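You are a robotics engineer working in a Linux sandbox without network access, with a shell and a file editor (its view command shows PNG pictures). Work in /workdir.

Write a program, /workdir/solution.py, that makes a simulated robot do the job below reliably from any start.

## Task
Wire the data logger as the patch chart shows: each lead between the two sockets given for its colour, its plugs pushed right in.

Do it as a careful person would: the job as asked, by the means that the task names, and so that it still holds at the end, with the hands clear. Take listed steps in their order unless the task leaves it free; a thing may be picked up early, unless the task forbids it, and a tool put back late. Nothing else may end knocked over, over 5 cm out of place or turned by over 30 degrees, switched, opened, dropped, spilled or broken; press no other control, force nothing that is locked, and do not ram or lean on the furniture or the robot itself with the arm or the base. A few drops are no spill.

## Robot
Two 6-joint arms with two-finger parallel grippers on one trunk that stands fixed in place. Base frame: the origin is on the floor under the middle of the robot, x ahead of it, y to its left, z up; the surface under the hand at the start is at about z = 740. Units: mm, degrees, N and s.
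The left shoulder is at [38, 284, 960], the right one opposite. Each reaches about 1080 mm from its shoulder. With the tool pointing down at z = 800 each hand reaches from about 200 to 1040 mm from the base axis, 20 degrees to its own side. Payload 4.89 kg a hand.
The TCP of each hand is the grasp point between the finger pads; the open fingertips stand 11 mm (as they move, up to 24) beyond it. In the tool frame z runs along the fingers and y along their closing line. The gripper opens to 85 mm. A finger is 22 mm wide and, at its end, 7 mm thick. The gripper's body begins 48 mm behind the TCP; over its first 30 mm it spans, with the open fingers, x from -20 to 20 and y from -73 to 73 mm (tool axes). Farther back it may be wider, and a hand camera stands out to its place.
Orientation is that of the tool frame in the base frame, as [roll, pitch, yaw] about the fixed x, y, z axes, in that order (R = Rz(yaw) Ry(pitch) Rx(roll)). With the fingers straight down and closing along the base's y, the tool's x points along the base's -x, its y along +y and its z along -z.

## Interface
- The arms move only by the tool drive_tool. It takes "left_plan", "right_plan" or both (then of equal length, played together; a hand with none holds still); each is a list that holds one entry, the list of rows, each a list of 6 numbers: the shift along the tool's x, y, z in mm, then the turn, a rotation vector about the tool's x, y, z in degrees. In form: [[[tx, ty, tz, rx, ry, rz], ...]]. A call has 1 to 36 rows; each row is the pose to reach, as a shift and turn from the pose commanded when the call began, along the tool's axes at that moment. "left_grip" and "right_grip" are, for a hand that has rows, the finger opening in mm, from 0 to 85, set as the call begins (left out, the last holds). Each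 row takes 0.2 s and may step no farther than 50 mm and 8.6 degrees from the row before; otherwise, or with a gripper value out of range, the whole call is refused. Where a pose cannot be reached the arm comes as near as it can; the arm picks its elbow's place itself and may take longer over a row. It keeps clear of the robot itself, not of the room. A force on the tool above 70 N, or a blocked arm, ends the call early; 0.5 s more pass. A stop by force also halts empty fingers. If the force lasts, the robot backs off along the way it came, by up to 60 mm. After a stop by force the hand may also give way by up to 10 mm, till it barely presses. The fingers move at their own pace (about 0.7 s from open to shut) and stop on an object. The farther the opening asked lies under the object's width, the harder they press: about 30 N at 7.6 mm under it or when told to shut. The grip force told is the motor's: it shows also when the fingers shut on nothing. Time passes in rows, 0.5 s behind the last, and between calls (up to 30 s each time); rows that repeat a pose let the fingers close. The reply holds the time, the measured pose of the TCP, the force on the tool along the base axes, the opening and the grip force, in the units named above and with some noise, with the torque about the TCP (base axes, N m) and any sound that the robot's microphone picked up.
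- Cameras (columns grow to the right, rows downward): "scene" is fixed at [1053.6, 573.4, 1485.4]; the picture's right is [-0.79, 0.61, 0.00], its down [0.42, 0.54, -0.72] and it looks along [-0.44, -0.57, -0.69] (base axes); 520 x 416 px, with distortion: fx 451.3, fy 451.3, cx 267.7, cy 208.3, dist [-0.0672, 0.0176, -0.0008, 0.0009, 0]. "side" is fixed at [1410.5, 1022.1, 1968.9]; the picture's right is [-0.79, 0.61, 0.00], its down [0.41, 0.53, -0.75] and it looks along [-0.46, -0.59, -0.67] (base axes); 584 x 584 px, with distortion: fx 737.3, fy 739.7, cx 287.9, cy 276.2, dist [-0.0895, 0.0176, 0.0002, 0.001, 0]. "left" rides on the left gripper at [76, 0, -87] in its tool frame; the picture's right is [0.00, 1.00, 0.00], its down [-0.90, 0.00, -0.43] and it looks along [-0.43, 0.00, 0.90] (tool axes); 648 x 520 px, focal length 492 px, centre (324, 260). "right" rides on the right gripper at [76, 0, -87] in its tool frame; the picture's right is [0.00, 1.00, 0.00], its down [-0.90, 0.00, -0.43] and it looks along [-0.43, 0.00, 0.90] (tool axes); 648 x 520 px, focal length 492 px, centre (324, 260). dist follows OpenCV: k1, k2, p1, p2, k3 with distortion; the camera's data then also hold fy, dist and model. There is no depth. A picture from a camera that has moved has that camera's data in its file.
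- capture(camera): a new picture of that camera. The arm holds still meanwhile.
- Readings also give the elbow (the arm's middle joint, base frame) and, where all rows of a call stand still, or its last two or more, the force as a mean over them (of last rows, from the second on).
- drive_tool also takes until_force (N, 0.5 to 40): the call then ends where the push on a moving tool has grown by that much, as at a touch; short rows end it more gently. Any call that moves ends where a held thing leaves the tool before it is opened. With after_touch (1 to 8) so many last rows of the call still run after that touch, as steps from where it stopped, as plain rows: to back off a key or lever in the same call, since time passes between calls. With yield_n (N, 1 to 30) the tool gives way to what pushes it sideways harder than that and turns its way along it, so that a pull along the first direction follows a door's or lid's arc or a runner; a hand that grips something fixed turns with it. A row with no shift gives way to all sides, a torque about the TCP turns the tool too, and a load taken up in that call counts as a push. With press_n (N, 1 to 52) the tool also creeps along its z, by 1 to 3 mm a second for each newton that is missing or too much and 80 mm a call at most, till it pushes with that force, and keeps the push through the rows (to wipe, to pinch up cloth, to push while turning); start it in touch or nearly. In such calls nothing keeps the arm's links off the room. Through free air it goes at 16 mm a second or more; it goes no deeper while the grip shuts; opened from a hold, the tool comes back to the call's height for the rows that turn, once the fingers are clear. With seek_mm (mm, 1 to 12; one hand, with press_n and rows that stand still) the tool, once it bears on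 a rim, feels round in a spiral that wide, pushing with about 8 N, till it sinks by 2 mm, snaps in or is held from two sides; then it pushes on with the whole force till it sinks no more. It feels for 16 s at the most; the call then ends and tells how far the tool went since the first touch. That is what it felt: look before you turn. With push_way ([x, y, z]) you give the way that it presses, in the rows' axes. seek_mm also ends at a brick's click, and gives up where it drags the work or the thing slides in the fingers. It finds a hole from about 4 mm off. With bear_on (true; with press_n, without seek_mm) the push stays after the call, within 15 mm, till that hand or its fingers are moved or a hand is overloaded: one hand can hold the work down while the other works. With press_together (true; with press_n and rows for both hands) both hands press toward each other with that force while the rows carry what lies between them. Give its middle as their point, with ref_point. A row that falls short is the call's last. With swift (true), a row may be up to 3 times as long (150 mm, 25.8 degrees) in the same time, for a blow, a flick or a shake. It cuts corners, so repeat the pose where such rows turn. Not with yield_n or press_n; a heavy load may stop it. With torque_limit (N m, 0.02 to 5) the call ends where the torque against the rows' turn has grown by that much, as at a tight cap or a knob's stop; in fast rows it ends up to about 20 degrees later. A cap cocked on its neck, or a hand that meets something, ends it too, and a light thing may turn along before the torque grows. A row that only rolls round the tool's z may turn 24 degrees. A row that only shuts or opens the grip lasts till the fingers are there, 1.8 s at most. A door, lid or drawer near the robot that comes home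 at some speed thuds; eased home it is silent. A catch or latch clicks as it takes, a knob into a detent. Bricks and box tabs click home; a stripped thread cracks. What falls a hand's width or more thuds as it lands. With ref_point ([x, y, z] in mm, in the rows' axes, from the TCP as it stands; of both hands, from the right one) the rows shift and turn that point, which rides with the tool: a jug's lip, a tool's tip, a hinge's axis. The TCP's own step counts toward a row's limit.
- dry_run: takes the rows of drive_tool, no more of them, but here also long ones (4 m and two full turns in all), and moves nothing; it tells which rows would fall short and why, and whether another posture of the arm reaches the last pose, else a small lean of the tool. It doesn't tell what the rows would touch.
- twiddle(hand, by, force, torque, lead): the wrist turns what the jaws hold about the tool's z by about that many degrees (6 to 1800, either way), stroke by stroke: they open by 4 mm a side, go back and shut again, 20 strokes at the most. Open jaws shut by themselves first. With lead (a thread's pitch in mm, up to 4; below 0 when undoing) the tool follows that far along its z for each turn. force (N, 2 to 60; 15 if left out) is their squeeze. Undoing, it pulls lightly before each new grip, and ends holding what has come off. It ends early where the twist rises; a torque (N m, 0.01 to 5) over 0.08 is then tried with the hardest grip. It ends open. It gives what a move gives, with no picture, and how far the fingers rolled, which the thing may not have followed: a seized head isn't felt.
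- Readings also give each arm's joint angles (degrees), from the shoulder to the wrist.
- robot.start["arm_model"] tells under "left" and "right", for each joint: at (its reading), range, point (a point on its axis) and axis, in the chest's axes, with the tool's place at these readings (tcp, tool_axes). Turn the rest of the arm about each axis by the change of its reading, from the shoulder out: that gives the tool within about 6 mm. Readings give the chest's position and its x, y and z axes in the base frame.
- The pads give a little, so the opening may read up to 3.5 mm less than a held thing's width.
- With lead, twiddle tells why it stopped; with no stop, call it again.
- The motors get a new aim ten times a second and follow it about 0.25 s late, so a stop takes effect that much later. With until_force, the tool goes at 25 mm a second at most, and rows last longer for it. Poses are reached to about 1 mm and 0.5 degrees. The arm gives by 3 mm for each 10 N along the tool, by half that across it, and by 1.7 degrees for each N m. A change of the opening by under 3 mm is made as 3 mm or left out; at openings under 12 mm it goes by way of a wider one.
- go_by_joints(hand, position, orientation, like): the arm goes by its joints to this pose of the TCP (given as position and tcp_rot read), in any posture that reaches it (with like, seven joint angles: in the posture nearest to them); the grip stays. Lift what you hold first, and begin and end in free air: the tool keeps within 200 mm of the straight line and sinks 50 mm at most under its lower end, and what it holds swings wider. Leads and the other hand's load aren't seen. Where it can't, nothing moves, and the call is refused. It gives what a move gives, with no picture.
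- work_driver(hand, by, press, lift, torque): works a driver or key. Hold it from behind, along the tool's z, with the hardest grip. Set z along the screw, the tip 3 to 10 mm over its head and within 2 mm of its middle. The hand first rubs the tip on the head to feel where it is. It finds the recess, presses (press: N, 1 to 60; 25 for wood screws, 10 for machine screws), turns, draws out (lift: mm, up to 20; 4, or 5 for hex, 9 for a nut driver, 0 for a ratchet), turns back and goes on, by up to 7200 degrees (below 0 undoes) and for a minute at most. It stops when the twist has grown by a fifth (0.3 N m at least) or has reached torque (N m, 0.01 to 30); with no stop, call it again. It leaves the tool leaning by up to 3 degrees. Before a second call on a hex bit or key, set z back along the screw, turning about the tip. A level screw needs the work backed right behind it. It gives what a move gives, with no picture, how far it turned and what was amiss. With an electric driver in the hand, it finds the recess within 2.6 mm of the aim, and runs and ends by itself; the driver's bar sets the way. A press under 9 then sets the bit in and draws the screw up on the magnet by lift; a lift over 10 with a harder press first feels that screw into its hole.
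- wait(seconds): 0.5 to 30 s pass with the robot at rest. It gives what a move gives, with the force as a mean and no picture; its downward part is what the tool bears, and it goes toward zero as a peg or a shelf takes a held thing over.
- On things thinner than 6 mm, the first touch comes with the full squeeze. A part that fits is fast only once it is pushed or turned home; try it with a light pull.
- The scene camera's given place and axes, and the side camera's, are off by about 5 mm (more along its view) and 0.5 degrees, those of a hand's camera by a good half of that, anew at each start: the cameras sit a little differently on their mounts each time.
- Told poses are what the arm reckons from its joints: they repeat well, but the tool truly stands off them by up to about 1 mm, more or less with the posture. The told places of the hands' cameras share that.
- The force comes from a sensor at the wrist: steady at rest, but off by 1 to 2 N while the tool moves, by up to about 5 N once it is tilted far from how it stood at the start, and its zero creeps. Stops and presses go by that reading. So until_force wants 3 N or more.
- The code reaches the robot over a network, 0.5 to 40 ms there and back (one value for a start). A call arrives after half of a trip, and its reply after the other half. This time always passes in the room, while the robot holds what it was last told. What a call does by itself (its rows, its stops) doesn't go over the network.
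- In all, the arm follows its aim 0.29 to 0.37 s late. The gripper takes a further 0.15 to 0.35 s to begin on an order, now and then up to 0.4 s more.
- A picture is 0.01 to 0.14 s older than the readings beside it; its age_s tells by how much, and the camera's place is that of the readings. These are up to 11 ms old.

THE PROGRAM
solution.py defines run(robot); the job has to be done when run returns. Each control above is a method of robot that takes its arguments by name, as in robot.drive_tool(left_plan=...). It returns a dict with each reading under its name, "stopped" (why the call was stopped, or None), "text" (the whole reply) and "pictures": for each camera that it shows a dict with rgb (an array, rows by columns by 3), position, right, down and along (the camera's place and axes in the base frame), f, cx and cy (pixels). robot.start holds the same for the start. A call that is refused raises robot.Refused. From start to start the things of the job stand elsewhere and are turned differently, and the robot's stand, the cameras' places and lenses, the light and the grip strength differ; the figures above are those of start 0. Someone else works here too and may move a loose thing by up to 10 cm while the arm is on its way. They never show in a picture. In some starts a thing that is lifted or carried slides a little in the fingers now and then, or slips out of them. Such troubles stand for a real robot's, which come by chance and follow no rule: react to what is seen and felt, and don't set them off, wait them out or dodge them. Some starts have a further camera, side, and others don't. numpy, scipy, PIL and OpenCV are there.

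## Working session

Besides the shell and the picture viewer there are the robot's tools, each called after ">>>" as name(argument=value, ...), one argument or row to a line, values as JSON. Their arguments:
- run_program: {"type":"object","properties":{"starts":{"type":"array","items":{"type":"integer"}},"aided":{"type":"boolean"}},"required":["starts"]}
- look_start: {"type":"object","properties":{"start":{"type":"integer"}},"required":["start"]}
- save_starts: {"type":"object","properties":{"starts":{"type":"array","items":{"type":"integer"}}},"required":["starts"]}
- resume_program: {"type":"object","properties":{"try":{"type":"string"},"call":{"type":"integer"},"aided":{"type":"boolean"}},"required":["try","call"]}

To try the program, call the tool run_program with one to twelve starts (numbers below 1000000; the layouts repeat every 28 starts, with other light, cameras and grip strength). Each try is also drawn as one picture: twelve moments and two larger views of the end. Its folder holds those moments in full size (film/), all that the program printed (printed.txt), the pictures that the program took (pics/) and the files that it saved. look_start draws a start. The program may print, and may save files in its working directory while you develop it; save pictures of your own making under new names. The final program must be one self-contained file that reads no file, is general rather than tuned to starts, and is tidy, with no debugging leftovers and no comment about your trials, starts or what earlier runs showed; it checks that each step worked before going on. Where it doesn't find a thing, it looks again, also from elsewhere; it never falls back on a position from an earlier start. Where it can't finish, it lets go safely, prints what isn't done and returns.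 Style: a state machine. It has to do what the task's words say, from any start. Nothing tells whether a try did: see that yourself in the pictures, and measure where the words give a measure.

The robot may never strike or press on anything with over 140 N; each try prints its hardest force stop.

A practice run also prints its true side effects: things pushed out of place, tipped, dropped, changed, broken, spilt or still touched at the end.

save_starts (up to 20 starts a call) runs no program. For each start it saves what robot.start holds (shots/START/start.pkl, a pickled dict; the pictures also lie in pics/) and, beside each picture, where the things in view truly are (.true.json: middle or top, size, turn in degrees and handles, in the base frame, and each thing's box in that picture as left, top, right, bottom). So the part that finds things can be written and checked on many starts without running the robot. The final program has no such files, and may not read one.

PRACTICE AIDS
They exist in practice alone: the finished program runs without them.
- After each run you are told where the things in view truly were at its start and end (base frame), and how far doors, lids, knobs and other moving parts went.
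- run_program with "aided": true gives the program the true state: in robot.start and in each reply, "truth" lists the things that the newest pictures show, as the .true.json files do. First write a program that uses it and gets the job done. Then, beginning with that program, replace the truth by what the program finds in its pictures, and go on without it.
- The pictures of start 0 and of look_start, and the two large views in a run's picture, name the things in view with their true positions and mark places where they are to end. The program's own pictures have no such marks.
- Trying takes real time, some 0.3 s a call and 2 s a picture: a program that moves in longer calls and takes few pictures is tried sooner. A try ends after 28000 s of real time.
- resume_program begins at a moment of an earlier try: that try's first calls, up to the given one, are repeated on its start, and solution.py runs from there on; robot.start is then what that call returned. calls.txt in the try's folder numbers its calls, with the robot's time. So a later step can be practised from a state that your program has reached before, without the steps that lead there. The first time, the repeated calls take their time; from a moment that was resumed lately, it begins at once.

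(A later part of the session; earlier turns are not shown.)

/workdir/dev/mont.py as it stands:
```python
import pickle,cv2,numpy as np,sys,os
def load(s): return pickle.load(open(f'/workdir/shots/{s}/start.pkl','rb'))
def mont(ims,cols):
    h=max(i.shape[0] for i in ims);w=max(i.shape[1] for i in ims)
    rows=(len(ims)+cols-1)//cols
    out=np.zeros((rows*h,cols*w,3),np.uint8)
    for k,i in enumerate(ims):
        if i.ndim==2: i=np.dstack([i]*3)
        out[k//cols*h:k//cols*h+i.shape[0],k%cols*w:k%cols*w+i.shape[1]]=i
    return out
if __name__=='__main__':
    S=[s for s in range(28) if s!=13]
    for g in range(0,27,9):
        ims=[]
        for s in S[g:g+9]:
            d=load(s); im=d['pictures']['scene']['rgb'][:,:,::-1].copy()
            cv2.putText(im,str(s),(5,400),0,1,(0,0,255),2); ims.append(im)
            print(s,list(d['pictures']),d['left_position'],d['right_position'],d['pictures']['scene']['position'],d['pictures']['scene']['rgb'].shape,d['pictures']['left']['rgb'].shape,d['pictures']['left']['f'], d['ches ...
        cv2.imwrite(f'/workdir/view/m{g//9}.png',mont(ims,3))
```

View /workdir/runs/010_start0/film.png

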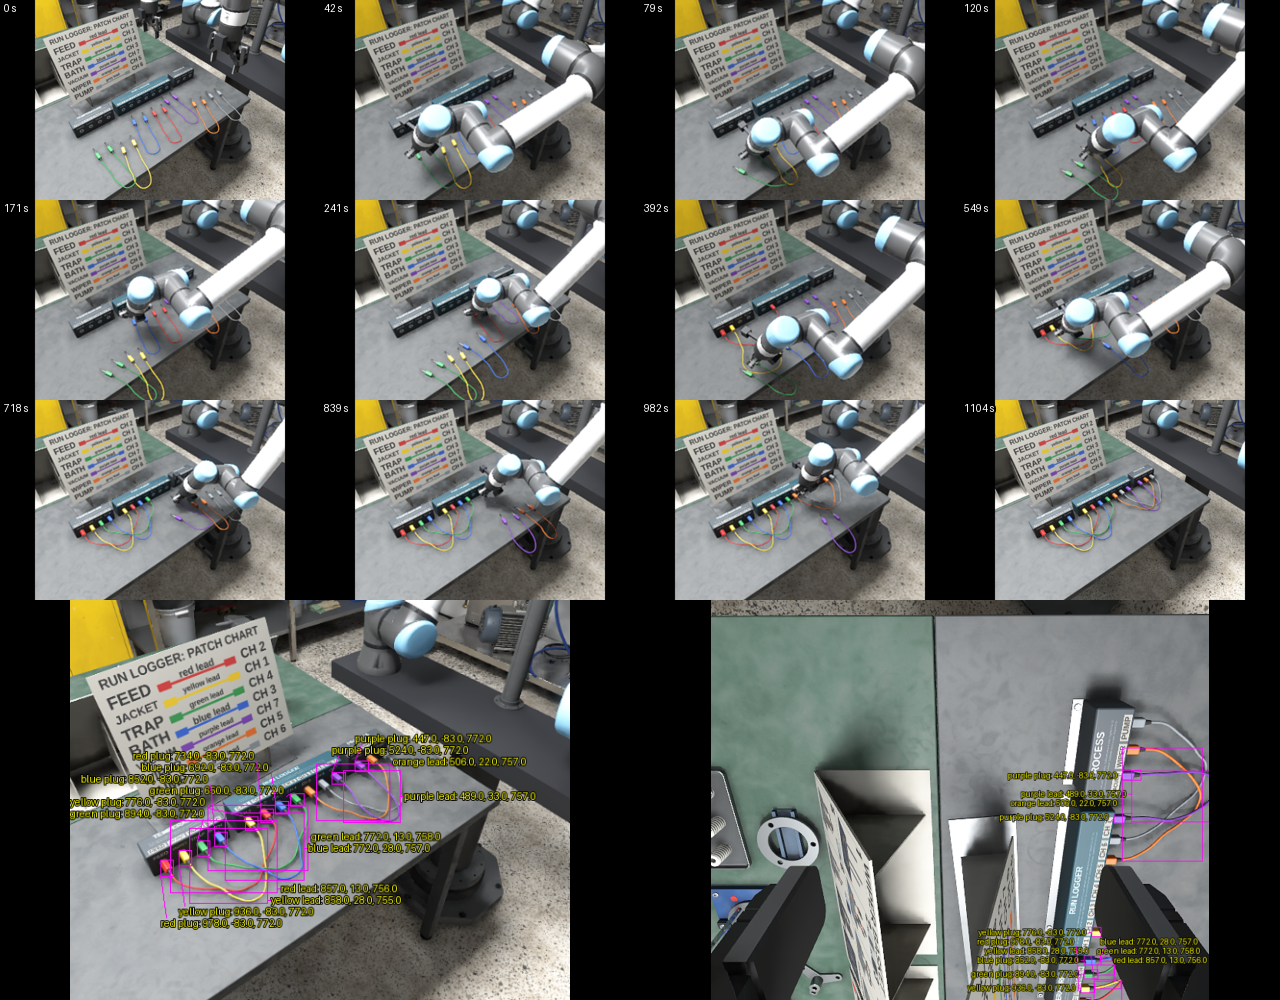

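```bash
cd /workdir && for s in 2 3 4; do echo "== $s"; grep -A14 '^\[enter\]' runs/010_start$s/log.txt | grep -v capture | cut -c1-200 | tail -n 75; done
```

```text
== 2
   #218 t412.1 l rows4 {'left_grip': 21.0} [776.4, -57.8, 787.5] f [0.4, -0.08, -0.73] w 20.9 0.1
   #219 t415.2 l rows9 {'until_force': 10} [776.5, -23.7, 834.1] f [0.6, -0.7, -0.5] w 20.9 0.0
   seen gap -0.0 ERR [0.1 1.7 0.7] yaw 0.1 tilt est -2.0 true 0 at [776.0, -83.0, 772.0] [ 0.4 -0.4 -0.2]
[choose] t=415.2
--
[enter] t=448.9
   #235 t451.6 l rows9 {'until_force': 10} [650.3, -26.5, 794.4] f [1.3, -0.3, -0.8] w 14.1 41.5
   #236 t452.9 l rows8 {'until_force': 9} [649.9, -29.6, 793.9] f [1.0, 1.3, -1.5] w 14.1 42.3 stopped in row 4 (left hand): TOUCH
   #237 t454.0 l rows2  [650.0, -28.0, 794.2] f [0.9, -0.5, -1.4] w 14.1 42.0
   #238 t459.5 l rows2 {'press_n': 14, 'seek_mm': 6} [651.3, -50.4, 793.8] f [0.39, 5.34, -1.26] w 14.1 41.6 the left tool went since the first touch: [1.0, -20.9, 0.1] stopped in row 2 (left hand): i
   gap 10.2
[push] t=459.5
   #239 t462.0 l rows9 {'until_force': 35.2} [651.1, -60.9, 794.0] f [-5.4, 32.3, 1.6] w 14.1 42.0 heard: snap
      SHORT by 10.7 mm 1.1 deg
   #240 t463.0 l rows2  [651.0, -60.9, 794.0] f [0.7, 1.3, -1.0] w 14.1 42.1
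   gap 0.1
[check] t=463.0
   #241 t464.9 l rows4 {'left_grip': 21.0} [651.0, -60.9, 794.0] f [0.62, 0.23, -0.73] w 20.9 0.1
   #242 t468.0 l rows9 {'until_force': 10} [651.2, -26.1, 838.6] f [0.8, -0.4, -1.1] w 20.9 0.0
--
[enter] t=499.0
   #262 t501.6 l rows9 {'until_force': 10} [892.6, -27.6, 797.7] f [1.5, -0.7, -1.3] w 14.1 41.4
   #263 t502.7 l rows2  [893.0, -26.8, 798.4] f [1.5, -0.3, -1.2] w 14.1 41.9
   #264 t504.1 l rows8 {'until_force': 9} [893.4, -29.9, 798.4] f [1.3, 0.5, -1.4] w 14.1 41.8 stopped in row 5 (left hand): TOUCH
   #265 t505.2 l rows2  [893.1, -28.6, 798.2] f [1.3, -1.0, -1.0] w 14.1 41.5
   #266 t511.2 l rows2 {'press_n': 14, 'seek_mm': 6} [893.2, -54.4, 798.0] f [0.19, 6.29, -0.59] w 14.1 41.9 the left tool went since the first touch: [-0.3, -24.3, -0.4] stopped in row 2 (left hand):
   gap 7.7
[push] t=511.2
   #267 t513.5 l rows8 {'until_force': 35.2} [893.8, -62.4, 797.6] f [-7.2, 24.4, -0.3] w 14.1 41.9 heard: snap
      SHORT by 10.7 mm 1.1 deg
   #268 t514.5 l rows2  [893.7, -62.4, 797.6] f [0.1, 0.6, -1.8] w 14.1 41.8
   gap 0.1
[check] t=514.5
   #269 t516.3 l rows4 {'left_grip': 21.0} [893.7, -62.4, 797.6] f [0.6, -0.17, -1.17] w 20.9 0.0
   #270 t519.5 l rows9 {'until_force': 10} [894.2, -26.9, 842.5] f [0.6, -0.9, -1.0] w 20.9 0.1
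--
[enter] t=547.2
   #286 t549.9 l rows9 {'until_force': 10} [692.7, -27.3, 798.4] f [1.0, -0.3, -0.8] w 14.1 41.6
   #287 t552.1 l rows8 {'until_force': 9} [692.8, -44.7, 798.8] f [-1.3, 3.8, -1.6] w 14.1 41.7
   gap 15.7
[push] t=552.1
   #288 t554.8 l rows10 {'until_force': 35.2} [693.0, -62.7, 798.4] f [-4.4, 26.7, 0.3] w 14.1 42.0 heard: snap
      SHORT by 8.7 mm 1.2 deg
   #289 t555.8 l rows2  [692.9, -62.6, 798.3] f [-0.9, 4.7, -0.9] w 14.1 41.5
   gap -1.7
[check] t=555.8
   #290 t558.1 l rows4 {'left_grip': 21.0} [693.0, -62.6, 798.3] f [0.73, 0.15, -0.84] w 20.9 0.0
   #291 t561.2 l rows9 {'until_force': 10} [692.8, -28.7, 843.5] f [0.5, -0.5, -0.9] w 20.9 0.1
   seen gap -0.3 ERR [0.2 1.8 1.2] yaw 0.2 tilt est -0.4 true 0 at [692.0, -83.0, 772.0] [0. 0. 0.]
[choose] t=561.2
--
[enter] t=597.3
   #311 t599.9 l rows9 {'until_force': 10} [852.0, -27.6, 793.6] f [0.4, -0.5, -0.6] w 14.1 41.6
   #312 t601.0 l rows2  [852.0, -27.6, 795.8] f [1.2, -0.4, -1.2] w 14.1 42.6
   #313 t602.0 l rows2  [852.7, -28.1, 794.5] f [0.8, -0.8, -1.2] w 14.1 41.7
   #314 t604.3 l rows8 {'until_force': 9} [852.2, -46.1, 793.6] f [-0.4, 2.6, -4.2] w 14.1 41.9
   gap 14.9
[push] t=604.3
   #315 t606.9 l rows10 {'until_force': 35.2} [852.5, -61.4, 794.1] f [-9.4, 28.6, -2.9] w 14.1 41.8 heard: snap
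      SHORT by 10.6 mm 0.9 deg
   #316 t608.0 l rows2  [852.4, -61.4, 794.0] f [2.1, 2.4, -4.8] w 14.1 41.5
   gap -0.3
[check] t=608.0
   #317 t610.7 l rows4 {'left_grip': 21.0} [852.4, -61.4, 794.1] f [0.71, -0.42, -1.08] w 20.9 0.0
   #318 t613.8 l rows9 {'until_force': 10} [852.4, -26.3, 839.8] f [0.5, -0.6, -0.7] w 20.9 0.0
--
[enter] t=791.1
   #410 t793.7 l rows9 {'until_force': 10} [564.8, -27.3, 794.6] f [0.5, 0.2, -1.4] w 14.1 42.1
   #411 t794.8 l rows2  [566.3, -27.4, 794.4] f [0.2, -0.7, -1.4] w 14.1 41.4
   #412 t795.8 l rows2  [565.6, -27.6, 794.4] f [0.2, -0.2, -1.5] w 14.1 41.5
   #413 t797.9 l rows8 {'until_force': 9} [568.2, -39.8, 796.2] f [2.2, 2.8, -0.4] w 14.1 41.8 stopped in row 8 (left hand): TOUCH
   gap 20.7
[push] t=797.9
   #414 t800.5 l rows12 {'until_force': 35.2} [570.0, -48.8, 797.5] f [0.7, 9.1, 1.5] w 14.1 41.8 stopped in row 10 (left hand): TOUCH
   #415 t801.5 l rows2  [569.1, -48.8, 796.8] f [1.26, 8.9, 1.4] w 14.1 41.6
== 3
[enter] t=276.9
   #143 t279.7 l rows9 {'until_force': 10} [966.2, -28.3, 789.9] f [-1.8, 1.4, 0.3] w 14.0 36.9
   #144 t282.1 l rows8 {'until_force': 9} [967.4, -43.6, 788.9] f [-2.1, 3.0, -0.5] w 14.0 36.9 stopped in row 8 (left hand): TOUCH
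   gap 18.2
[push] t=282.1
   #145 t285.0 l rows11 {'until_force': 35.2} [967.7, -62.8, 789.1] f [-9.7, 24.6, 1.6] w 14.0 36.1 heard: snap
      SHORT by 10.0 mm 1.3 deg
   #146 t286.1 l rows2  [967.7, -62.8, 789.1] f [-2.1, 2.8, 0.5] w 14.0 36.7
   gap -0.5
[check] t=286.1
   #147 t288.1 l rows4 {'left_grip': 21.0} [967.7, -62.8, 789.1] f [-1.67, 1.65, 0.52] w 20.8 0.1
   #148 t289.9 l rows9 {'until_force': 10} [966.9, -55.7, 804.6] f [-3.9, 3.9, 3.1] w 20.8 0.6 stopped in row 5 (left hand): TOUCH
   #149 t291.2 l rows9 {'until_force': 14} [966.1, -56.4, 798.4] f [-1.0, 0.9, 0.2] w 20.8 0.1 left hand out of reach, approached as far as the arm can: row 3 (row 3: joint 3 at its end (1 is at the s
      SHORT by 3.9 mm 34.0 deg
   #150 t294.6 l rows12 {'until_force': 10} [964.4, -55.4, 862.7] f [-1.1, 0.8, -0.1] w 20.8 0.1 left hand out of reach, approached as far as the arm can: row 9 (row 9: joint 3 at its end (1 is at the
--
[enter] t=324.3
   #168 t327.0 l rows9 {'until_force': 10} [733.6, -27.5, 792.8] f [-2.2, 0.0, -0.2] w 14.0 36.3
   #169 t329.3 l rows8 {'until_force': 9} [733.7, -45.5, 791.9] f [-1.8, 4.9, -4.8] w 14.0 36.5
   gap 15.2
[push] t=329.3
   #170 t332.1 l rows10 {'until_force': 35.2} [734.1, -61.0, 792.4] f [-6.9, 33.0, -1.5] w 14.0 37.1 heard: snap
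      SHORT by 10.7 mm 0.8 deg
   #171 t333.2 l rows2  [734.0, -61.0, 792.4] f [-2.0, 5.8, -4.9] w 14.0 36.5
   gap -0.1
[check] t=333.2
   #172 t336.0 l rows4 {'left_grip': 21.0} [734.1, -61.0, 792.4] f [-1.85, 0.23, -0.26] w 20.8 0.0
   #173 t339.2 l rows9 {'until_force': 10} [734.7, -26.6, 838.9] f [-2.0, -0.3, -0.3] w 20.8 0.1
   seen gap -0.1 ERR [ 0.3 -0.   0.1] yaw -0.2 tilt est -0.5 true 0 at [734.0, -83.0, 772.0] [0. 0. 0.]
[choose] t=339.2
--
[enter] t=368.3
   #189 t371.1 l rows9 {'until_force': 10} [776.0, -26.4, 792.1] f [-2.1, 0.6, 0.0] w 14.0 36.4
   #190 t372.2 l rows2  [776.4, -28.2, 792.7] f [-2.1, 0.6, 0.0] w 14.0 36.8
   #191 t373.3 l rows2  [775.4, -26.7, 792.5] f [-1.9, 0.3, -0.2] w 14.0 36.7
   #192 t375.7 l rows8 {'until_force': 9} [776.1, -42.0, 790.8] f [-1.7, 1.7, 0.7] w 14.0 37.2 stopped in row 8 (left hand): TOUCH
   gap 18.3
[push] t=375.7
   #193 t378.7 l rows11 {'until_force': 35.2} [776.3, -61.4, 791.8] f [-6.9, 27.2, 3.7] w 14.0 36.4 heard: snap
      SHORT by 9.9 mm 1.3 deg
   #194 t379.8 l rows2  [776.2, -61.4, 791.8] f [-1.5, 1.3, -0.1] w 14.0 36.6
   gap -0.7
[check] t=379.8
   #195 t381.8 l rows4 {'left_grip': 21.0} [776.2, -61.4, 791.8] f [-1.59, 0.72, 0.03] w 20.8 0.1
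   #196 t385.0 l rows9 {'until_force': 10} [775.9, -26.2, 836.5] f [-1.9, 0.1, 0.3] w 20.8 0.0
--
[enter] t=476.5
   #243 t479.2 l rows9 {'until_force': 10} [930.7, -25.7, 789.6] f [-2.0, 0.3, 0.3] w 14.0 36.8
   #244 t481.6 l rows8 {'until_force': 9} [931.5, -41.6, 789.0] f [-1.7, 2.2, 0.0] w 14.0 37.1 stopped in row 8 (left hand): TOUCH
   gap 18.0
[push] t=481.6
   #245 t484.5 l rows11 {'until_force': 35.2} [931.8, -59.0, 789.7] f [-11.2, 25.9, 2.8] w 14.0 36.6
      SHORT by 11.6 mm 1.3 deg
   #246 t485.6 l rows2  [931.7, -59.1, 789.7] f [-2.1, 1.6, 0.6] w 14.0 36.8
   gap 0.9
[check] t=485.6
   #247 t487.4 l rows4 {'left_grip': 21.0} [931.7, -59.1, 789.7] f [-2.02, 0.82, 0.52] w 20.8 0.0
   #248 t490.6 l rows9 {'until_force': 10} [931.6, -23.7, 834.6] f [-2.1, -0.1, -0.1] w 20.8 0.1
   seen gap 1.7 ERR [0.7 0.3 0.2] yaw 0.4 tilt est -0.0 true 0 at [936.0, -81.0, 772.0] [ 0.1 -0.   0. ]
[reseat] t=490.6
== 4
[enter] t=275.0
   #147 t277.6 r rows9 {'until_force': 10} [1011.0, -129.4, 787.0] f [-5.0, 3.3, -1.1] w 14.0 39.6
   #148 t278.7 r rows2  [1012.0, -128.5, 787.2] f [-4.9, 2.8, -1.1] w 14.0 39.9
   #149 t280.2 r rows8 {'until_force': 9} [1011.6, -131.4, 787.2] f [-4.7, 3.6, -1.1] w 14.0 39.8 stopped in row 5 (right hand): TOUCH
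   #150 t281.2 r rows2  [1012.1, -130.6, 786.9] f [-4.7, 3.0, -1.2] w 14.0 40.0
   #151 t289.8 r rows2 {'press_n': 14, 'seek_mm': 6} [1012.6, -159.9, 786.2] f [-5.28, 10.67, -1.16] w 14.0 40.1 the right tool went since the first touch: [0.9, -28.5, -1.0] the right forearm leant o
   gap 3.8
[push] t=289.8
   #152 t291.6 r rows6 {'until_force': 35.2} [1012.4, -160.5, 786.4] f [2.7, 33.1, -3.0] w 14.0 39.6 the right forearm leant on something, up to 8 N hardest press of base, trunk or arm so far: 32 N
      SHORT by 14.2 mm 1.3 deg
   #153 t292.7 r rows2  [1012.4, -160.5, 786.4] f [-5.0, 4.3, -1.0] w 14.0 40.0 hardest press of base, trunk or arm so far: 32 N
```

```bash
cd /workdir && grep -n -i 'leant\|hardest\|out of reach\|blocked\|thud\|left the tool' runs/010_start*/log.txt | cut -c1-330 | head -40; echo; sed -n '/=== socket 0 red/,$p' runs/010_start4/log.txt | tail -n 62 | cut -c1-260
```

```text
runs/010_start1/log.txt:389:   #228 t433.6 l rows19 {'left_grip': 14.0} [819.5, 118.8, 896.2] f [0.0, 0.1, 0.1] w 14.4 0.0 left hand out of reach, approached as far as the arm can: row 12 (row 12: joint 3 at its end (1 is at the shoulder); short by 2.0 mm and 3.0 degrees)
runs/010_start1/log.txt:390:   #229 t434.9 l rows18 {'left_grip': 14.0} [817.1, 119.0, 890.2] f [0.2, 0.1, 0.2] w 14.4 0.0 left hand out of reach, approached as far as the arm can: row 3 (row 3: joint 3 at its end (1 is at the shoulder); short by 3.0 mm and 6.0 degrees)
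runs/010_start3/log.txt:246:   #149 t291.2 l rows9 {'until_force': 14} [966.1, -56.4, 798.4] f [-1.0, 0.9, 0.2] w 20.8 0.1 left hand out of reach, approached as far as the arm can: row 3 (row 3: joint 3 at its end (1 is at the shoulder); short by 2.0 mm and 3.0 degrees)
runs/010_start3/log.txt:248:   #150 t294.6 l rows12 {'until_force': 10} [964.4, -55.4, 862.7] f [-1.1, 0.8, -0.1] w 20.8 0.1 left hand out of reach, approached as far as the arm can: row 9 (row 9: joint 3 at its end (1 is at the shoulder); short by 8.0 mm and 0.0 degrees)
runs/010_start4/log.txt:255:   #151 t289.8 r rows2 {'press_n': 14, 'seek_mm': 6} [1012.6, -159.9, 786.2] f [-5.28, 10.67, -1.16] w 14.0 40.1 the right tool went since the first touch: [0.9, -28.5, -1.0] the right forearm leant on something, up to 33 N hardest press of base, trunk or arm so far: 32 N stopped in row 2 (right hand)
runs/010_start4/log.txt:258:   #152 t291.6 r rows6 {'until_force': 35.2} [1012.4, -160.5, 786.4] f [2.7, 33.1, -3.0] w 14.0 39.6 the right forearm leant on something, up to 8 N hardest press of base, trunk or arm so far: 32 N
runs/010_start4/log.txt:260:   #153 t292.7 r rows2  [1012.4, -160.5, 786.4] f [-5.0, 4.3, -1.0] w 14.0 40.0 hardest press of base, trunk or arm so far: 32 N
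runs/010_start7/log.txt:238:   #142 t253.7 l rows8 {'left_grip': 85.0} [742.1, 44.4, 863.2] f [1.11, 0.28, 1.56] w 85.1 0.1 heard: thud
runs/010_start7/log.txt:319:   #193 t357.5 r rows9 {'until_force': 14} [1013.2, -158.8, 797.1] f [7.0, 0.2, 3.4] w 22.1 4.0 right hand out of reach, approached as far as the arm can: row 6 (row 6: joint 3 at its end (1 is at the shoulder); short by 2.0 mm and 5.0 degrees)
runs/010_start7/log.txt:321:   #194 t360.1 r rows13 {'until_force': 10} [1009.3, -158.8, 838.1] f [-0.4, 1.1, -0.5] w 20.8 0.1 right hand out of reach, approached as far as the arm can: row 7 (row 7: joint 3 at its end (1 is at the shoulder); short by 8.0 mm and 0.0 degrees)
runs/010_start7/log.txt:745:   #435 t808.2 l rows14 {'left_grip': 85.0} [679.2, 67.5, 857.3] f [2.95, 0.31, 1.86] w 85.1 0.1 heard: thud

   #113 t201.8 l rows2  [692.1, 1.9, 807.2] f [0.7, 0.2, 0.4] w 14.0 0.0
   #114 t204.4 l rows10 {'until_force': 6} [692.0, -8.6, 768.2] f [0.5, -0.2, 1.4] w 14.0 0.1
   #115 t206.4 l rows4 {'left_grip': 0.0} [692.0, -8.5, 768.2] f [0.64, 0.22, 0.71] w 6.5 38.7
   held [-22.4  -0.1  10.7] [49.5 -0.1 28.8] ERR [-0.5  0.1  0.7] yaw -0.5 tilt est 0.0 true 0 at [693.0, 10.0, 747.0] rowshift None
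[lift] t=206.4
   #116 t207.5 l rows2 {'until_force': 14.0} [691.9, -8.7, 770.1] f [0.6, 0.3, -0.2] w 6.5 38.6
   #117 t209.5 l rows4 {'until_force': 14.0} [692.0, -8.9, 799.5] f [0.7, 0.1, -1.1] w 6.5 38.4
[shift] t=209.5
   #118 t212.1 l rows6 {'until_force': 14.0} [734.6, -2.1, 803.0] f [0.2, -0.1, -0.1] w 6.5 38.6
   #119 t214.2 l rows5 {'until_force': 14.0} [734.6, 10.1, 774.1] f [0.4, -0.1, 0.2] w 6.5 38.1
[put_down] t=214.2
   #120 t215.5 l rows3 {'until_force': 6} [734.7, 10.0, 769.1] f [0.4, 0.1, 0.4] w 6.5 38.1
   #121 t217.1 l rows4 {'left_grip': 14.0} [734.7, 10.0, 769.1] f [0.57, 0.07, 0.39] w 14.0 0.0
   #122 t220.6 l rows10 {'until_force': 10} [734.8, 27.0, 831.4] f [0.5, -0.3, -0.4] w 14.0 0.1
   #123 t222.4 l rows6 {'left_grip': 85.0} [734.2, 98.8, 894.4] f [0.33, 0.18, -0.28] w 85.2 0.0
   #124 capture
   loose red(295,209,2) red(342,212,-13) orange(536,66,-0) orange(484,66,0) yellow(242,230,-10) yellow(168,214,13) green(57,95,-6) green(5,89,-7) blue(339,259,-45) blue(150,224,21) purple(449,108,6) purple(398,114,6) grey(709,76,-29) grey(663,51,-29)
[choose] t=222.4
=== socket 0 red seat
[study] t=222.4
   #125 t225.0 l rows4 {'left_grip': 85.0} [732.6, 103.0, 862.5] f [0.67, 0.32, 0.1] w 85.2 0.1
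   #126 capture
   #127 t232.3 l rows27  [299.9, 330.7, 1250.2] f [0.0, -0.4, -0.5] w 85.2 0.1
   #128 t235.8 r rows14  [511.8, -37.5, 1020.5] f [0.2, 0.2, 0.0] w 85.2 0.0
   #129 t238.4 r rows10 {'right_grip': 85.0} [629.1, -55.5, 890.5] f [-2.06, 2.9, -1.04] w 85.2 0.1
   #130 capture
   #131 t240.6 r rows7 {'right_grip': 85.0} [736.1, -80.0, 878.4] f [-2.45, 3.61, -1.63] w 85.2 0.1
   #132 capture
   #133 t242.9 r rows8 {'right_grip': 85.0} [697.9, -121.9, 808.2] f [-0.9, 2.1, -1.1] w 85.2 0.2
   #134 capture
   right Grasp(along=-21, pitch=20, yaw=0, roll=0, lift=1.3) direct True crossings [] red(295,209,2) rest red(295,209,2) ERR [-0.2  0.2  0.6] yaw -0.2 tilt est -0.3 true 1 at [733.0, 26.0, 747.0]
[approach] t=242.9
   #135 t245.5 r rows9 {'right_grip': 21.0} [732.0, 58.3, 833.5] f [-0.4, 0.5, -0.2] w 21.5 0.1
   #136 capture
   [733.4  20.8 747.2] ERR [0.2 0.2 0.3] yaw -0.4 tilt est -1.5 true 1 at [733.0, 26.0, 747.0]
[grip] t=245.5
   #137 t246.7 r rows2  [733.0, 53.3, 807.1] f [0.0, 1.2, -0.4] w 21.5 0.1
   #138 t249.2 r rows9 {'until_force': 6} [732.5, 46.6, 767.7] f [-0.4, 0.9, -0.1] w 21.5 0.0
   #139 t251.0 r rows4 {'right_grip': 0.0} [732.4, 46.7, 767.7] f [-0.15, 1.1, -0.05] w 14.0 39.9
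   #140 capture
   held [17.  -0.3 28.3] [53.5  0.5 20.5] ERR [-0.1  0.4 -0. ] yaw -0.6 tilt est -0.9 true 0 at [733.0, 26.0, 747.0] rowshift None
[lift] t=251.0
   #141 t252.2 r rows2 {'until_force': 14.0} [732.6, 46.7, 769.5] f [-0.1, 0.8, 0.2] w 14.0 39.7
   #142 t254.3 r rows4 {'until_force': 14.0} [732.7, 46.7, 798.9] f [-0.1, 0.9, -1.2] w 14.0 39.6
[carry] t=254.3
   #143 t260.6 r rows15 {'until_force': 14.0} [732.0, -52.7, 891.4] f [-0.7, 0.8, -1.7] w 14.0 39.4
   #144 t273.2 r rows31 {'until_force': 14.0} [1013.2, -98.0, 832.4] f [-4.6, 2.6, -1.3] w 14.0 39.9
   #145 t275.0 r rows4 {'until_force': 14.0} [1014.1, -97.2, 809.7] f [-4.5, 2.8, -1.3] w 14.0 40.0
[aim] t=275.0
   #146 capture
   held [15.9  0.7 30.3] [52.1 -0.2 23.8] ERR [ 0.1  1.2 -1.7] yaw 2.9 tilt est -2.1 true -1 at [1028.0, -118.0, 795.0] rowshift [-1.1 -0.3 -0.1]
[enter] t=275.0
   #147 t277.6 r rows9 {'until_force': 10} [1011.0, -129.4, 787.0] f [-5.0, 3.3, -1.1] w 14.0 39.6
   #148 t278.7 r rows2  [1012.0, -128.5, 787.2] f [-4.9, 2.8, -1.1] w 14.0 39.9
   #149 t280.2 r rows8 {'until_force': 9} [1011.6, -131.4, 787.2] f [-4.7, 3.6, -1.1] w 14.0 39.8 stopped in row 5 (right hand): TOUCH
   #150 t281.2 r rows2  [1012.1, -130.6, 786.9] f [-4.7, 3.0, -1.2] w 14.0 40.0
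   #151 t289.8 r rows2 {'press_n': 14, 'seek_mm': 6} [1012.6, -159.9, 786.2] f [-5.28, 10.67, -1.16] w 14.0 40.1 the right tool went since the first touch: [0.9, -28.5, -1.0] the right forearm leant on something, up to 33 N hardest press of base, trunk or arm 
   gap 3.8
[push] t=289.8
   #152 t291.6 r rows6 {'until_force': 35.2} [1012.4, -160.5, 786.4] f [2.7, 33.1, -3.0] w 14.0 39.6 the right forearm leant on something, up to 8 N hardest press of base, trunk or arm so far: 32 N
      SHORT by 14.2 mm 1.3 deg
   #153 t292.7 r rows2  [1012.4, -160.5, 786.4] f [-5.0, 4.3, -1.0] w 14.0 40.0 hardest press of base, trunk or arm so far: 32 N
```

```bash
cd /workdir && ls runs/010_start4 runs/010_start4/film; tail -n 12 runs/010_start4/calls.txt | cut -c1-250; ls runs/010_start4/pics | tail
```

```text
runs/010_start4:
calls.txt
film
film.png
log.txt
pics
printed.txt
snap.pkl
solution.py
trace.txt

runs/010_start4/film:
00_0s.png
01_22s.png
02_42s.png
03_61s.png
04_79s.png
05_96s.png
06_125s.png
07_152s.png
08_181s.png
09_214s.png
10_261s.png
11_293s.png
142 254.3 s drive_tool
143 260.6 s drive_tool
144 273.2 s drive_tool
145 275.0 s drive_tool
146 275.0 s capture
147 277.6 s drive_tool
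148 278.7 s drive_tool
149 280.2 s drive_tool
150 281.2 s drive_tool
151 289.8 s drive_tool
152 291.6 s drive_tool
153 292.7 s drive_tool
161_right.json
161_right.png
163_right.json
163_right.png
166_right.json
166_right.png
170_right.json
170_right.png
178_right.json
178_right.png
```

View /workdir/runs/010_start4/film.png

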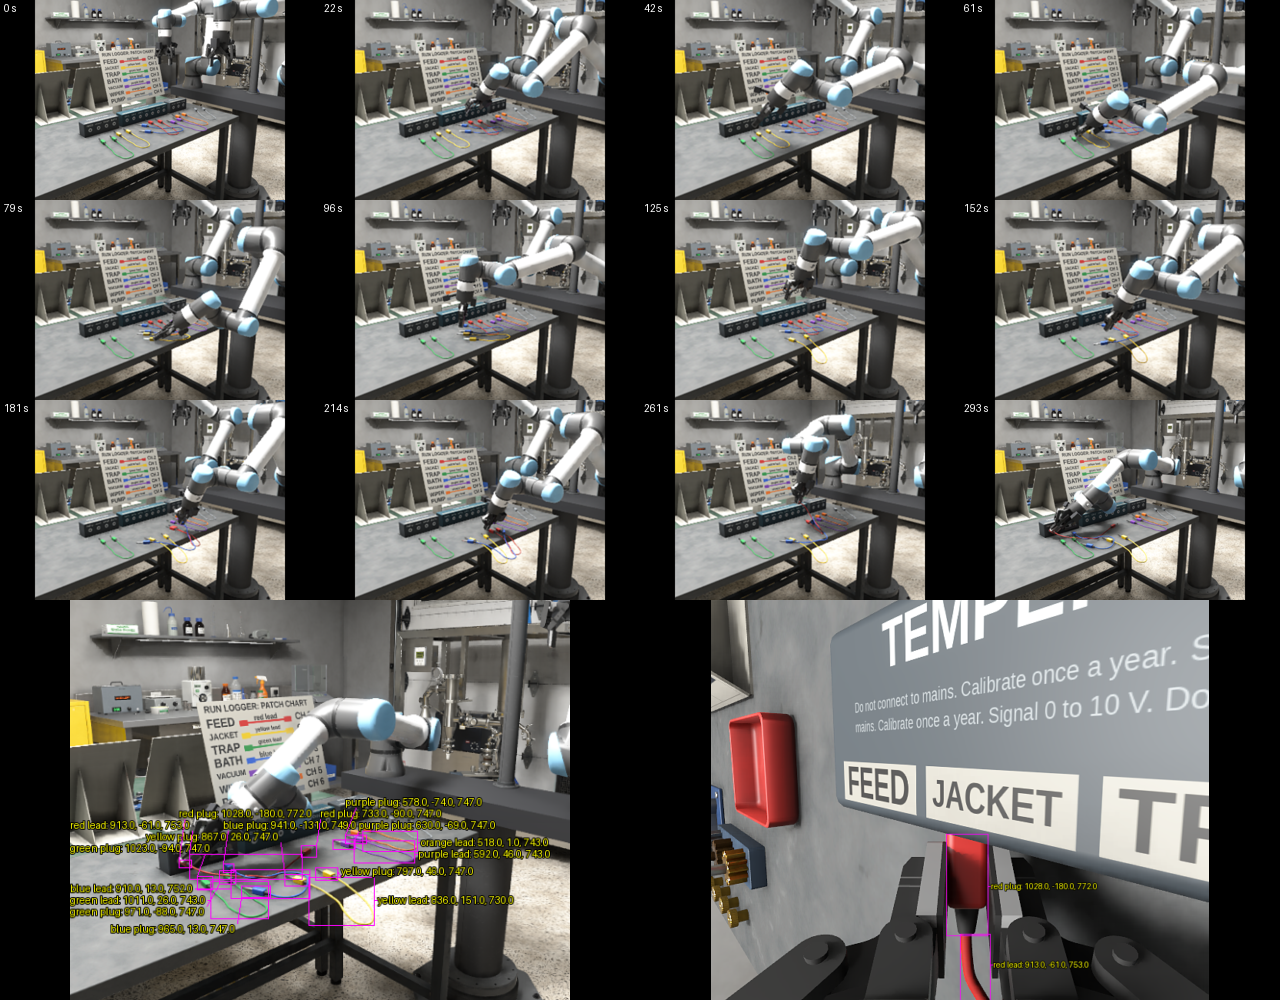

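```bash
cd /workdir && cat src/d_chart.py src/c_row.py; cat dev/lib.py
```

```text
# ---------------------------------------------------------------- the chart

def colour_bars(view, colour):
    """The left and right ends of long, thin, nearly level patches of a colour."""
    mask = (view.painted(colour) > 0.7).astype(np.uint8)
    mask = cv2.morphologyEx(mask, cv2.MORPH_OPEN, np.ones((2, 5), np.uint8), anchor=(2, 0))
    count, labels, sizes, _ = cv2.connectedComponentsWithStats(mask)
    bars = []
    for label in range(1, count):
        if sizes[label, cv2.CC_STAT_WIDTH] > 70:
            pixels = np.argwhere(labels == label)[:, ::-1]
            middle = pixels.mean(axis=0)
            spreads, ways = np.linalg.eigh(np.cov(pixels.T))
            way = ways[:, 1] * np.sign(ways[0, 1])
            if spreads[1] > 80 * spreads[0] and way[0] > 0.9:
                bars.append(middle + np.outer(np.percentile((pixels - middle) @ way, (0.5, 99.5)), way))
    return bars


def on_chart(warp, across, down):
    """Pixels of a grid on the chart, where the drawn leads go across from 0 to 1 and lie one unit apart."""
    return cv2.perspectiveTransform(np.dstack(np.meshgrid(across, down)).astype(float), warp)


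def find_chart(view):
    """The warp from the chart to the picture and each colour's line, or None."""
    def scatter(bars):
        return np.abs(np.diff(sorted(bars, key=lambda bar: bar[0, 1]), axis=0)[:, :, 0]).max()

    choices = list(itertools.product(*(colour_bars(view, colour)[:4] for colour in HUES)))
    if not choices:
        return None
    bars = np.array(min(choices, key=scatter))
    order = np.argsort(bars[:, :, 1].sum(axis=1))
    gaps = np.linalg.norm(np.diff(bars[order].mean(axis=1), axis=0), axis=1)
    lines = np.zeros(len(bars))
    lines[order] = np.cumsum([0, *np.round(gaps / np.median(gaps))])
    places = np.array([(end, line) for line in lines for end in (0, 1)], float)
    warp = cv2.findHomography(places, bars.reshape(-1, 2))[0]
    if warp is None or lines.max() > 6 or len(set(lines)) < len(lines):
        return None
    if np.abs(cv2.perspectiveTransform(places[None], warp)[0] - bars.reshape(-1, 2)).max() > 4:
        return None

    def drawn(line):
        shade = sample(view.light, on_chart(warp, np.linspace(0.2, 0.8, 25), line + np.array([0.0, 0.3])))
        return np.percentile(shade[1] - shade[0], 20)

    grey = max(set(range(int(lines.max()) - 6, 7)) - set(lines), key=drawn)
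    return warp, dict(zip(COLOURS, [*lines, grey]))


class Card:
    """Where the chart stands."""

    def __init__(self, view, warp):
        across, down = np.linspace(0, 1, 3), np.linspace(0, 6, 3)
        pixels = (on_chart(warp, across, down).reshape(-1, 2) - view.centre) / view.focus
        flat = grid(np.zeros(3), *np.diag(CHART_UNITS)[:2], across, down).reshape(-1, 3)
        _, swing, shift = cv2.solvePnP(flat, pixels, np.eye(3), None)
        self.origin, self.axes = view.position + view.axes @ shift.ravel(), view.axes @ cv2.Rodrigues(swing)[0]

    def distance(self, points):
        local = (points - self.origin) @ self.axes
        return np.linalg.norm(local - np.clip(local, *CHART_CORNERS * CHART_UNITS), axis=-1)


def lettering(ink):
    """The writing in the middle of a patch, cut out and brought to one size."""
    ink = cv2.GaussianBlur(ink.astype(np.float32), (0, 0), 1.0)
    ink = ink - cv2.morphologyEx(ink, cv2.MORPH_OPEN, np.ones((31, 31), np.uint8))
    _, _, boxes, _ = cv2.connectedComponentsWithStats((ink > 0.45 * np.percentile(ink, 98)).astype(np.uint8))
    left, top, width, height, _ = boxes[1:].T
    letters = ((height > 0.25 * len(ink)) & (top > 0) & (top + height < len(ink))
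               & (left > 0) & (left + width < ink.shape[1]))
    if not letters.any():
        return np.zeros((32, 128), np.float32)
    rows = slice(int(np.median(top[letters])), int(np.median((top + height)[letters])))
    columns = slice(left[letters].min(), (left + width)[letters].max())
    return cv2.GaussianBlur(cv2.resize(ink[rows, columns], (128, 32), interpolation=cv2.INTER_AREA), (0, 0), 1.2)


def socket_labels(views, row):
    """The writing over each socket from the picture that shows it best, or None where one is in no picture."""
    labels = []
    for socket in row.sockets:
        patch = grid(socket + 29 * UP, row.rightward, -UP, np.arange(-21, 21, 0.25), np.arange(0, 19, 0.25))
        corners = patch[::15, ::33].reshape(-1, 3)
        clear = [view for view in views if view.shows(corners).all() and not view.hides(corners).any()]
        if not clear:
            return None
        view = max(clear, key=lambda view: (socket - view.position) @ row.inward / length(socket - view.position) ** 2)
        labels.append(lettering(view.sample(view.rgb.mean(axis=2), patch)))
    return labels


def match_words(words, labels, first_column):
    """For each word the label that it equals, or None where the reading is in doubt."""
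    def alike(word, label):
        padded = cv2.copyMakeBorder(word[:, first_column:], 2, 2, 4, 4, cv2.BORDER_REPLICATE)
        return cv2.matchTemplate(padded, label[:, first_column:], cv2.TM_CCOEFF_NORMED).max()

    scores = np.array([[alike(word, label) for label in labels] for word in words])
    lines, chosen = linear_sum_assignment(-scores)
    own = scores[lines, chosen]
    swapped = scores[:, chosen] + scores[:, chosen].T - own - own[:, None]
    sure = np.sort(own)[1] > 0.55 and swapped[~np.eye(len(own), dtype=bool)].max() < -0.12
    return chosen if sure else None


def read_chart(view, warp, lines, labels):
    """For each socket the colour that belongs in it, or None."""
    wiring = {}
    for sockets, across, first_column in ((SOURCES, (-0.62, -0.01), 0), (CHANNELS, (1.01, 1.5), 88)):
        words = []
        for line in lines.values():
            pixels = on_chart(warp, np.arange(*across, 1 / 300), line + np.arange(-0.7, 0.5, 1 / 55))
            words.append(lettering(-sample(view.rgb.mean(axis=2), pixels)))
        chosen = match_words(words, [labels[socket] for socket in sockets], first_column)
        if chosen is None:
            return None
        wiring.update({sockets[label]: colour for label, colour in zip(chosen, lines)})
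    return wiring


# ---------------------------------------------------------------- the row of sockets

@dataclass
class Row:
    """The first socket's middle, and the heading of the way into the sockets."""
    first: np.ndarray
    yaw: float

    @property
    def inward(self):
        return direction(self.yaw)

    @property
    def rightward(self):
        return np.cross(self.inward, UP)

    @property
    def sockets(self):
        return self.first + np.outer(SOCKET_STEPS, self.rightward)

    @property
    def bench(self):
        return self.first[2] - SOCKET_HEIGHT

    def point(self, along, out, height):
        """A place given along the row, out from its front and over the bench."""
        return self.first + along * self.rightward - out * self.inward + (height - SOCKET_HEIGHT) * UP

    def along(self, points):
        return (points - self.first) @ self.rightward

    def out(self, points):
        return (self.first - points) @ self.inward

    def in_box(self, points, margin=0.0):
        """Whether points lie in the block that the boxes make together."""
        along, out = self.along(points), self.out(points)
        return ((along > -BOX_END - margin) & (along < SOCKET_STEPS[-1] + BOX_END + margin) & (out < margin)
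                & (out > -BOX_DEPTH - margin) & (points[..., 2] < self.bench + BOX_HEIGHT + margin))

    def hides(self, points, eye):
        """Whether the boxes stand between the eye and points."""
        rays = (eye - points) / (eye[2] - points[..., 2:])
        return np.any([self.in_box(points + rays * rise, 2.0) for rise in range(0, 64, 8)], axis=0)


def ring_spots(view):
    """Pixels at the middle of light ovals with a dark hole."""
    grey = cv2.GaussianBlur(view.rgb.mean(axis=2), (0, 0), 0.6)
    spots = []
    for level in np.geomspace(30, 220, 16):
        outlines, tree = cv2.findContours((grey > level).astype(np.uint8), cv2.RETR_CCOMP, cv2.CHAIN_APPROX_NONE)
        for outline, (_, _, child, _) in zip(outlines, tree[0] if outlines else []):
            if child < 0 or tree[0][child][0] >= 0 or not 16 < len(outline) < 300:
                continue
            middle, (short, long), _ = cv2.fitEllipse(outline)
            area, hole = cv2.contourArea(outline), outlines[child][:, 0]
            if (abs(area / (np.pi * short * long / 4 + 1) - 1) < 0.08 and long < 2.5 * short
                    and cv2.contourArea(hole) < 0.45 * area and length(hole.mean(axis=0) - middle) < 0.12 * long
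                    and all(length(spot - middle) > 4 for spot in spots)):
                spots.append(np.array(middle))
    return np.reshape(spots, (-1, 2))


def find_row(view):
    """The row that explains most rings in a picture, or None where too few fit."""
    spots = view.on_level(ring_spots(view), BENCH_Z + SOCKET_HEIGHT)
    best, most = None, 8
    for first, second in itertools.permutations(spots, 2):
        span = length(second - first)
        if (second - first) @ view.axes[:, 0] < 0 or not 110 < span < 140:
            continue
        for start in SOCKET_STEPS:
            places = first + np.outer(SOCKET_STEPS - start, second - first) / 126.0
            gaps = np.linalg.norm(places[:, None] - spots, axis=2)
            found = gaps.min(axis=1) < 6
            if found.sum() > most:
                best, most = (SOCKET_STEPS[found], spots[gaps.argmin(axis=1)[found]]), found.sum()
    if best is None:
        return None
    way, first = np.polyfit(*best, 1)
    return Row(view.position + (first - view.position) / length(way), heading(np.cross(UP, way)))


def measure_rings(view, row, reach=6.0):
    """For each socket whose ring shows within `reach` of where the row has it: the pixel of its middle."""
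    step, half = 0.25, RING_RADIUS + 2
    radii = np.hypot(*np.meshgrid(*[np.arange(-half, half + step / 2, step)] * 2))
    pattern = cv2.GaussianBlur(((radii < RING_RADIUS) & (radii > HOLE_RADIUS)).astype(np.float32), (0, 0), 2)
    offsets = np.arange(-half - reach, half + reach + step / 2, step)
    grey, found = view.rgb.mean(axis=2), {}
    for index, socket in enumerate(row.sockets):
        facing = unit(socket - view.position) @ row.inward
        if facing < 0.2 or not view.shows(grid(socket, row.rightward, UP, [-half, half], [-half, half])).all():
            continue
        patch = view.sample(grey, grid(socket, row.rightward, -UP, offsets, offsets))
        fit = cv2.matchTemplate(patch, pattern, cv2.TM_CCOEFF_NORMED)
        down, across = np.unravel_index(fit.argmax(), fit.shape)
        if fit.max() > 0.8 and 0 < min(down, across) and max(down, across) < len(fit) - 1:
            shift = np.array([across + peak_shift(*fit[down, across - 1:across + 2]),
                              down + peak_shift(*fit[down - 1:down + 2, across])]) * step - reach
            found[index] = view.project(socket + shift[0] * row.rightward - shift[1] * UP)
    return found


def fit_row(sightings, row, mount, free_row=True):
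    """Fits the row and the camera's mount to the rings seen in several pictures; each may be a little misplaced."""
    def unpack(values):
        return (Row(values[:3], values[3]) if free_row else row), values[4:10], values[10:].reshape(-1, 6)

    def misfit(values):
        trial, trial_mount, slips = unpack(values)
        errors = [trial_mount / [5, 5, 7, 0.6, 0.6, 0.6], (slips / [0.4, 0.4, 0.4, 0.05, 0.05, 0.05]).ravel()]
        for (view, rings), slip in zip(sightings, slips):
            view.remount(trial_mount + slip)
            errors.append((view.project(trial.sockets[list(rings)]) - list(rings.values())).ravel() / 0.25)
        return np.concatenate(errors)

    start = np.concatenate([row.first, [row.yaw], mount, np.zeros(6 * len(sightings))])
    row, mount, _ = unpack(least_squares(misfit, start, loss="soft_l1", f_scale=2.0, max_nfev=30).x)
    for view, _ in sightings:
        view.remount(mount)
    return row, mount


def row_nearby(view, row):
    """The row as this picture has it, which takes out the small error of the arm's posture."""
    rings = measure_rings(view, row, 4.0)
    if not rings:
        return row

    def misfit(shift):
        errors = view.project(row.sockets[list(rings)] + shift) - list(rings.values())
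        return np.concatenate([errors.ravel() / 0.8, shift / [1.5, 1.0, 0.8]])

    return Row(row.first + least_squares(misfit, np.zeros(3), loss="soft_l1", f_scale=2.0).x, row.yaw)
import glob,pickle,time,json,sys
sys.path.insert(0,'/workdir/dev')
from mont import mont,load
for _f in sorted(glob.glob('/workdir/src/*.py')): exec(compile(open(_f).read(),_f,'exec'))
np.set_printoptions(precision=2,suppress=True,linewidth=200)
def bgr(v): return np.clip(v.rgb[:,:,::-1],0,255).astype(np.uint8).copy()
def truth(s): return [t for t in json.load(open(f'/workdir/shots/{s}/pics/000_scene.true.json'))['things'] if 'plug' in t['name']]
def survey(s):
    f,y,m=pickle.load(open('/workdir/dev/cal006.pkl','rb'))[s]
    return Row(f,y),[View(p,m) for p in pickle.load(open(f'/workdir/runs/006_start{s}/pics.pkl','rb'))]
def draw(im,plug,view,col=(255,0,255),text=None,k=1):
    px,n=outline(plug,view)
    for p in px: cv2.circle(im,tuple(np.round((p+0.5)*k-0.5).astype(int)),1,col,-1)
    if text: cv2.putText(im,text,tuple((view.project(plug.at(-50))*k).astype(int)),0,0.45,(0,0,0),3);cv2.putText(im,text,tuple((view.project(plug.at(-50))*k).astype(int)),0,0.45,(255,255,255),1)
def show(ims,cols,name='a'): cv2.imwrite(f'/workdir/view/{name}.png',mont(ims,cols))
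import os,re
def runview(run,n,snap):
    """the picture of call n (or the last one before)"""
    caps=[int(x) for x in re.findall(r'#(\d+) capture',open(f'/workdir/runs/{run}/log.txt').read())]
    files=sorted((f for f in glob.glob(f'/workdir/runs/{run}/pics/*.png') if not os.path.basename(f).startswith('000')),key=lambda f:int(os.path.basename(f).split('_')[0]))
    files=files[len(files)-len(caps):] if len(files)>len(caps) else files
    f=[files[sum(c<=n for c in caps)-1]]
    p=json.load(open(f[0][:-4]+'.json'));p['rgb']=cv2.imread(f[0])[:,:,::-1]
    return View(p,snap['mount'],snap.get('vwidth',snap['width']))
def snaps(run): return pickle.load(open(f'/workdir/runs/{run}/snap.pkl','rb'))
def label(im,text,y=16,col=(0,255,255)):
    cv2.putText(im,text,(4,y),0,0.5,(0,0,0),3);cv2.putText(im,text,(4,y),0,0.5,col,1);return im
```

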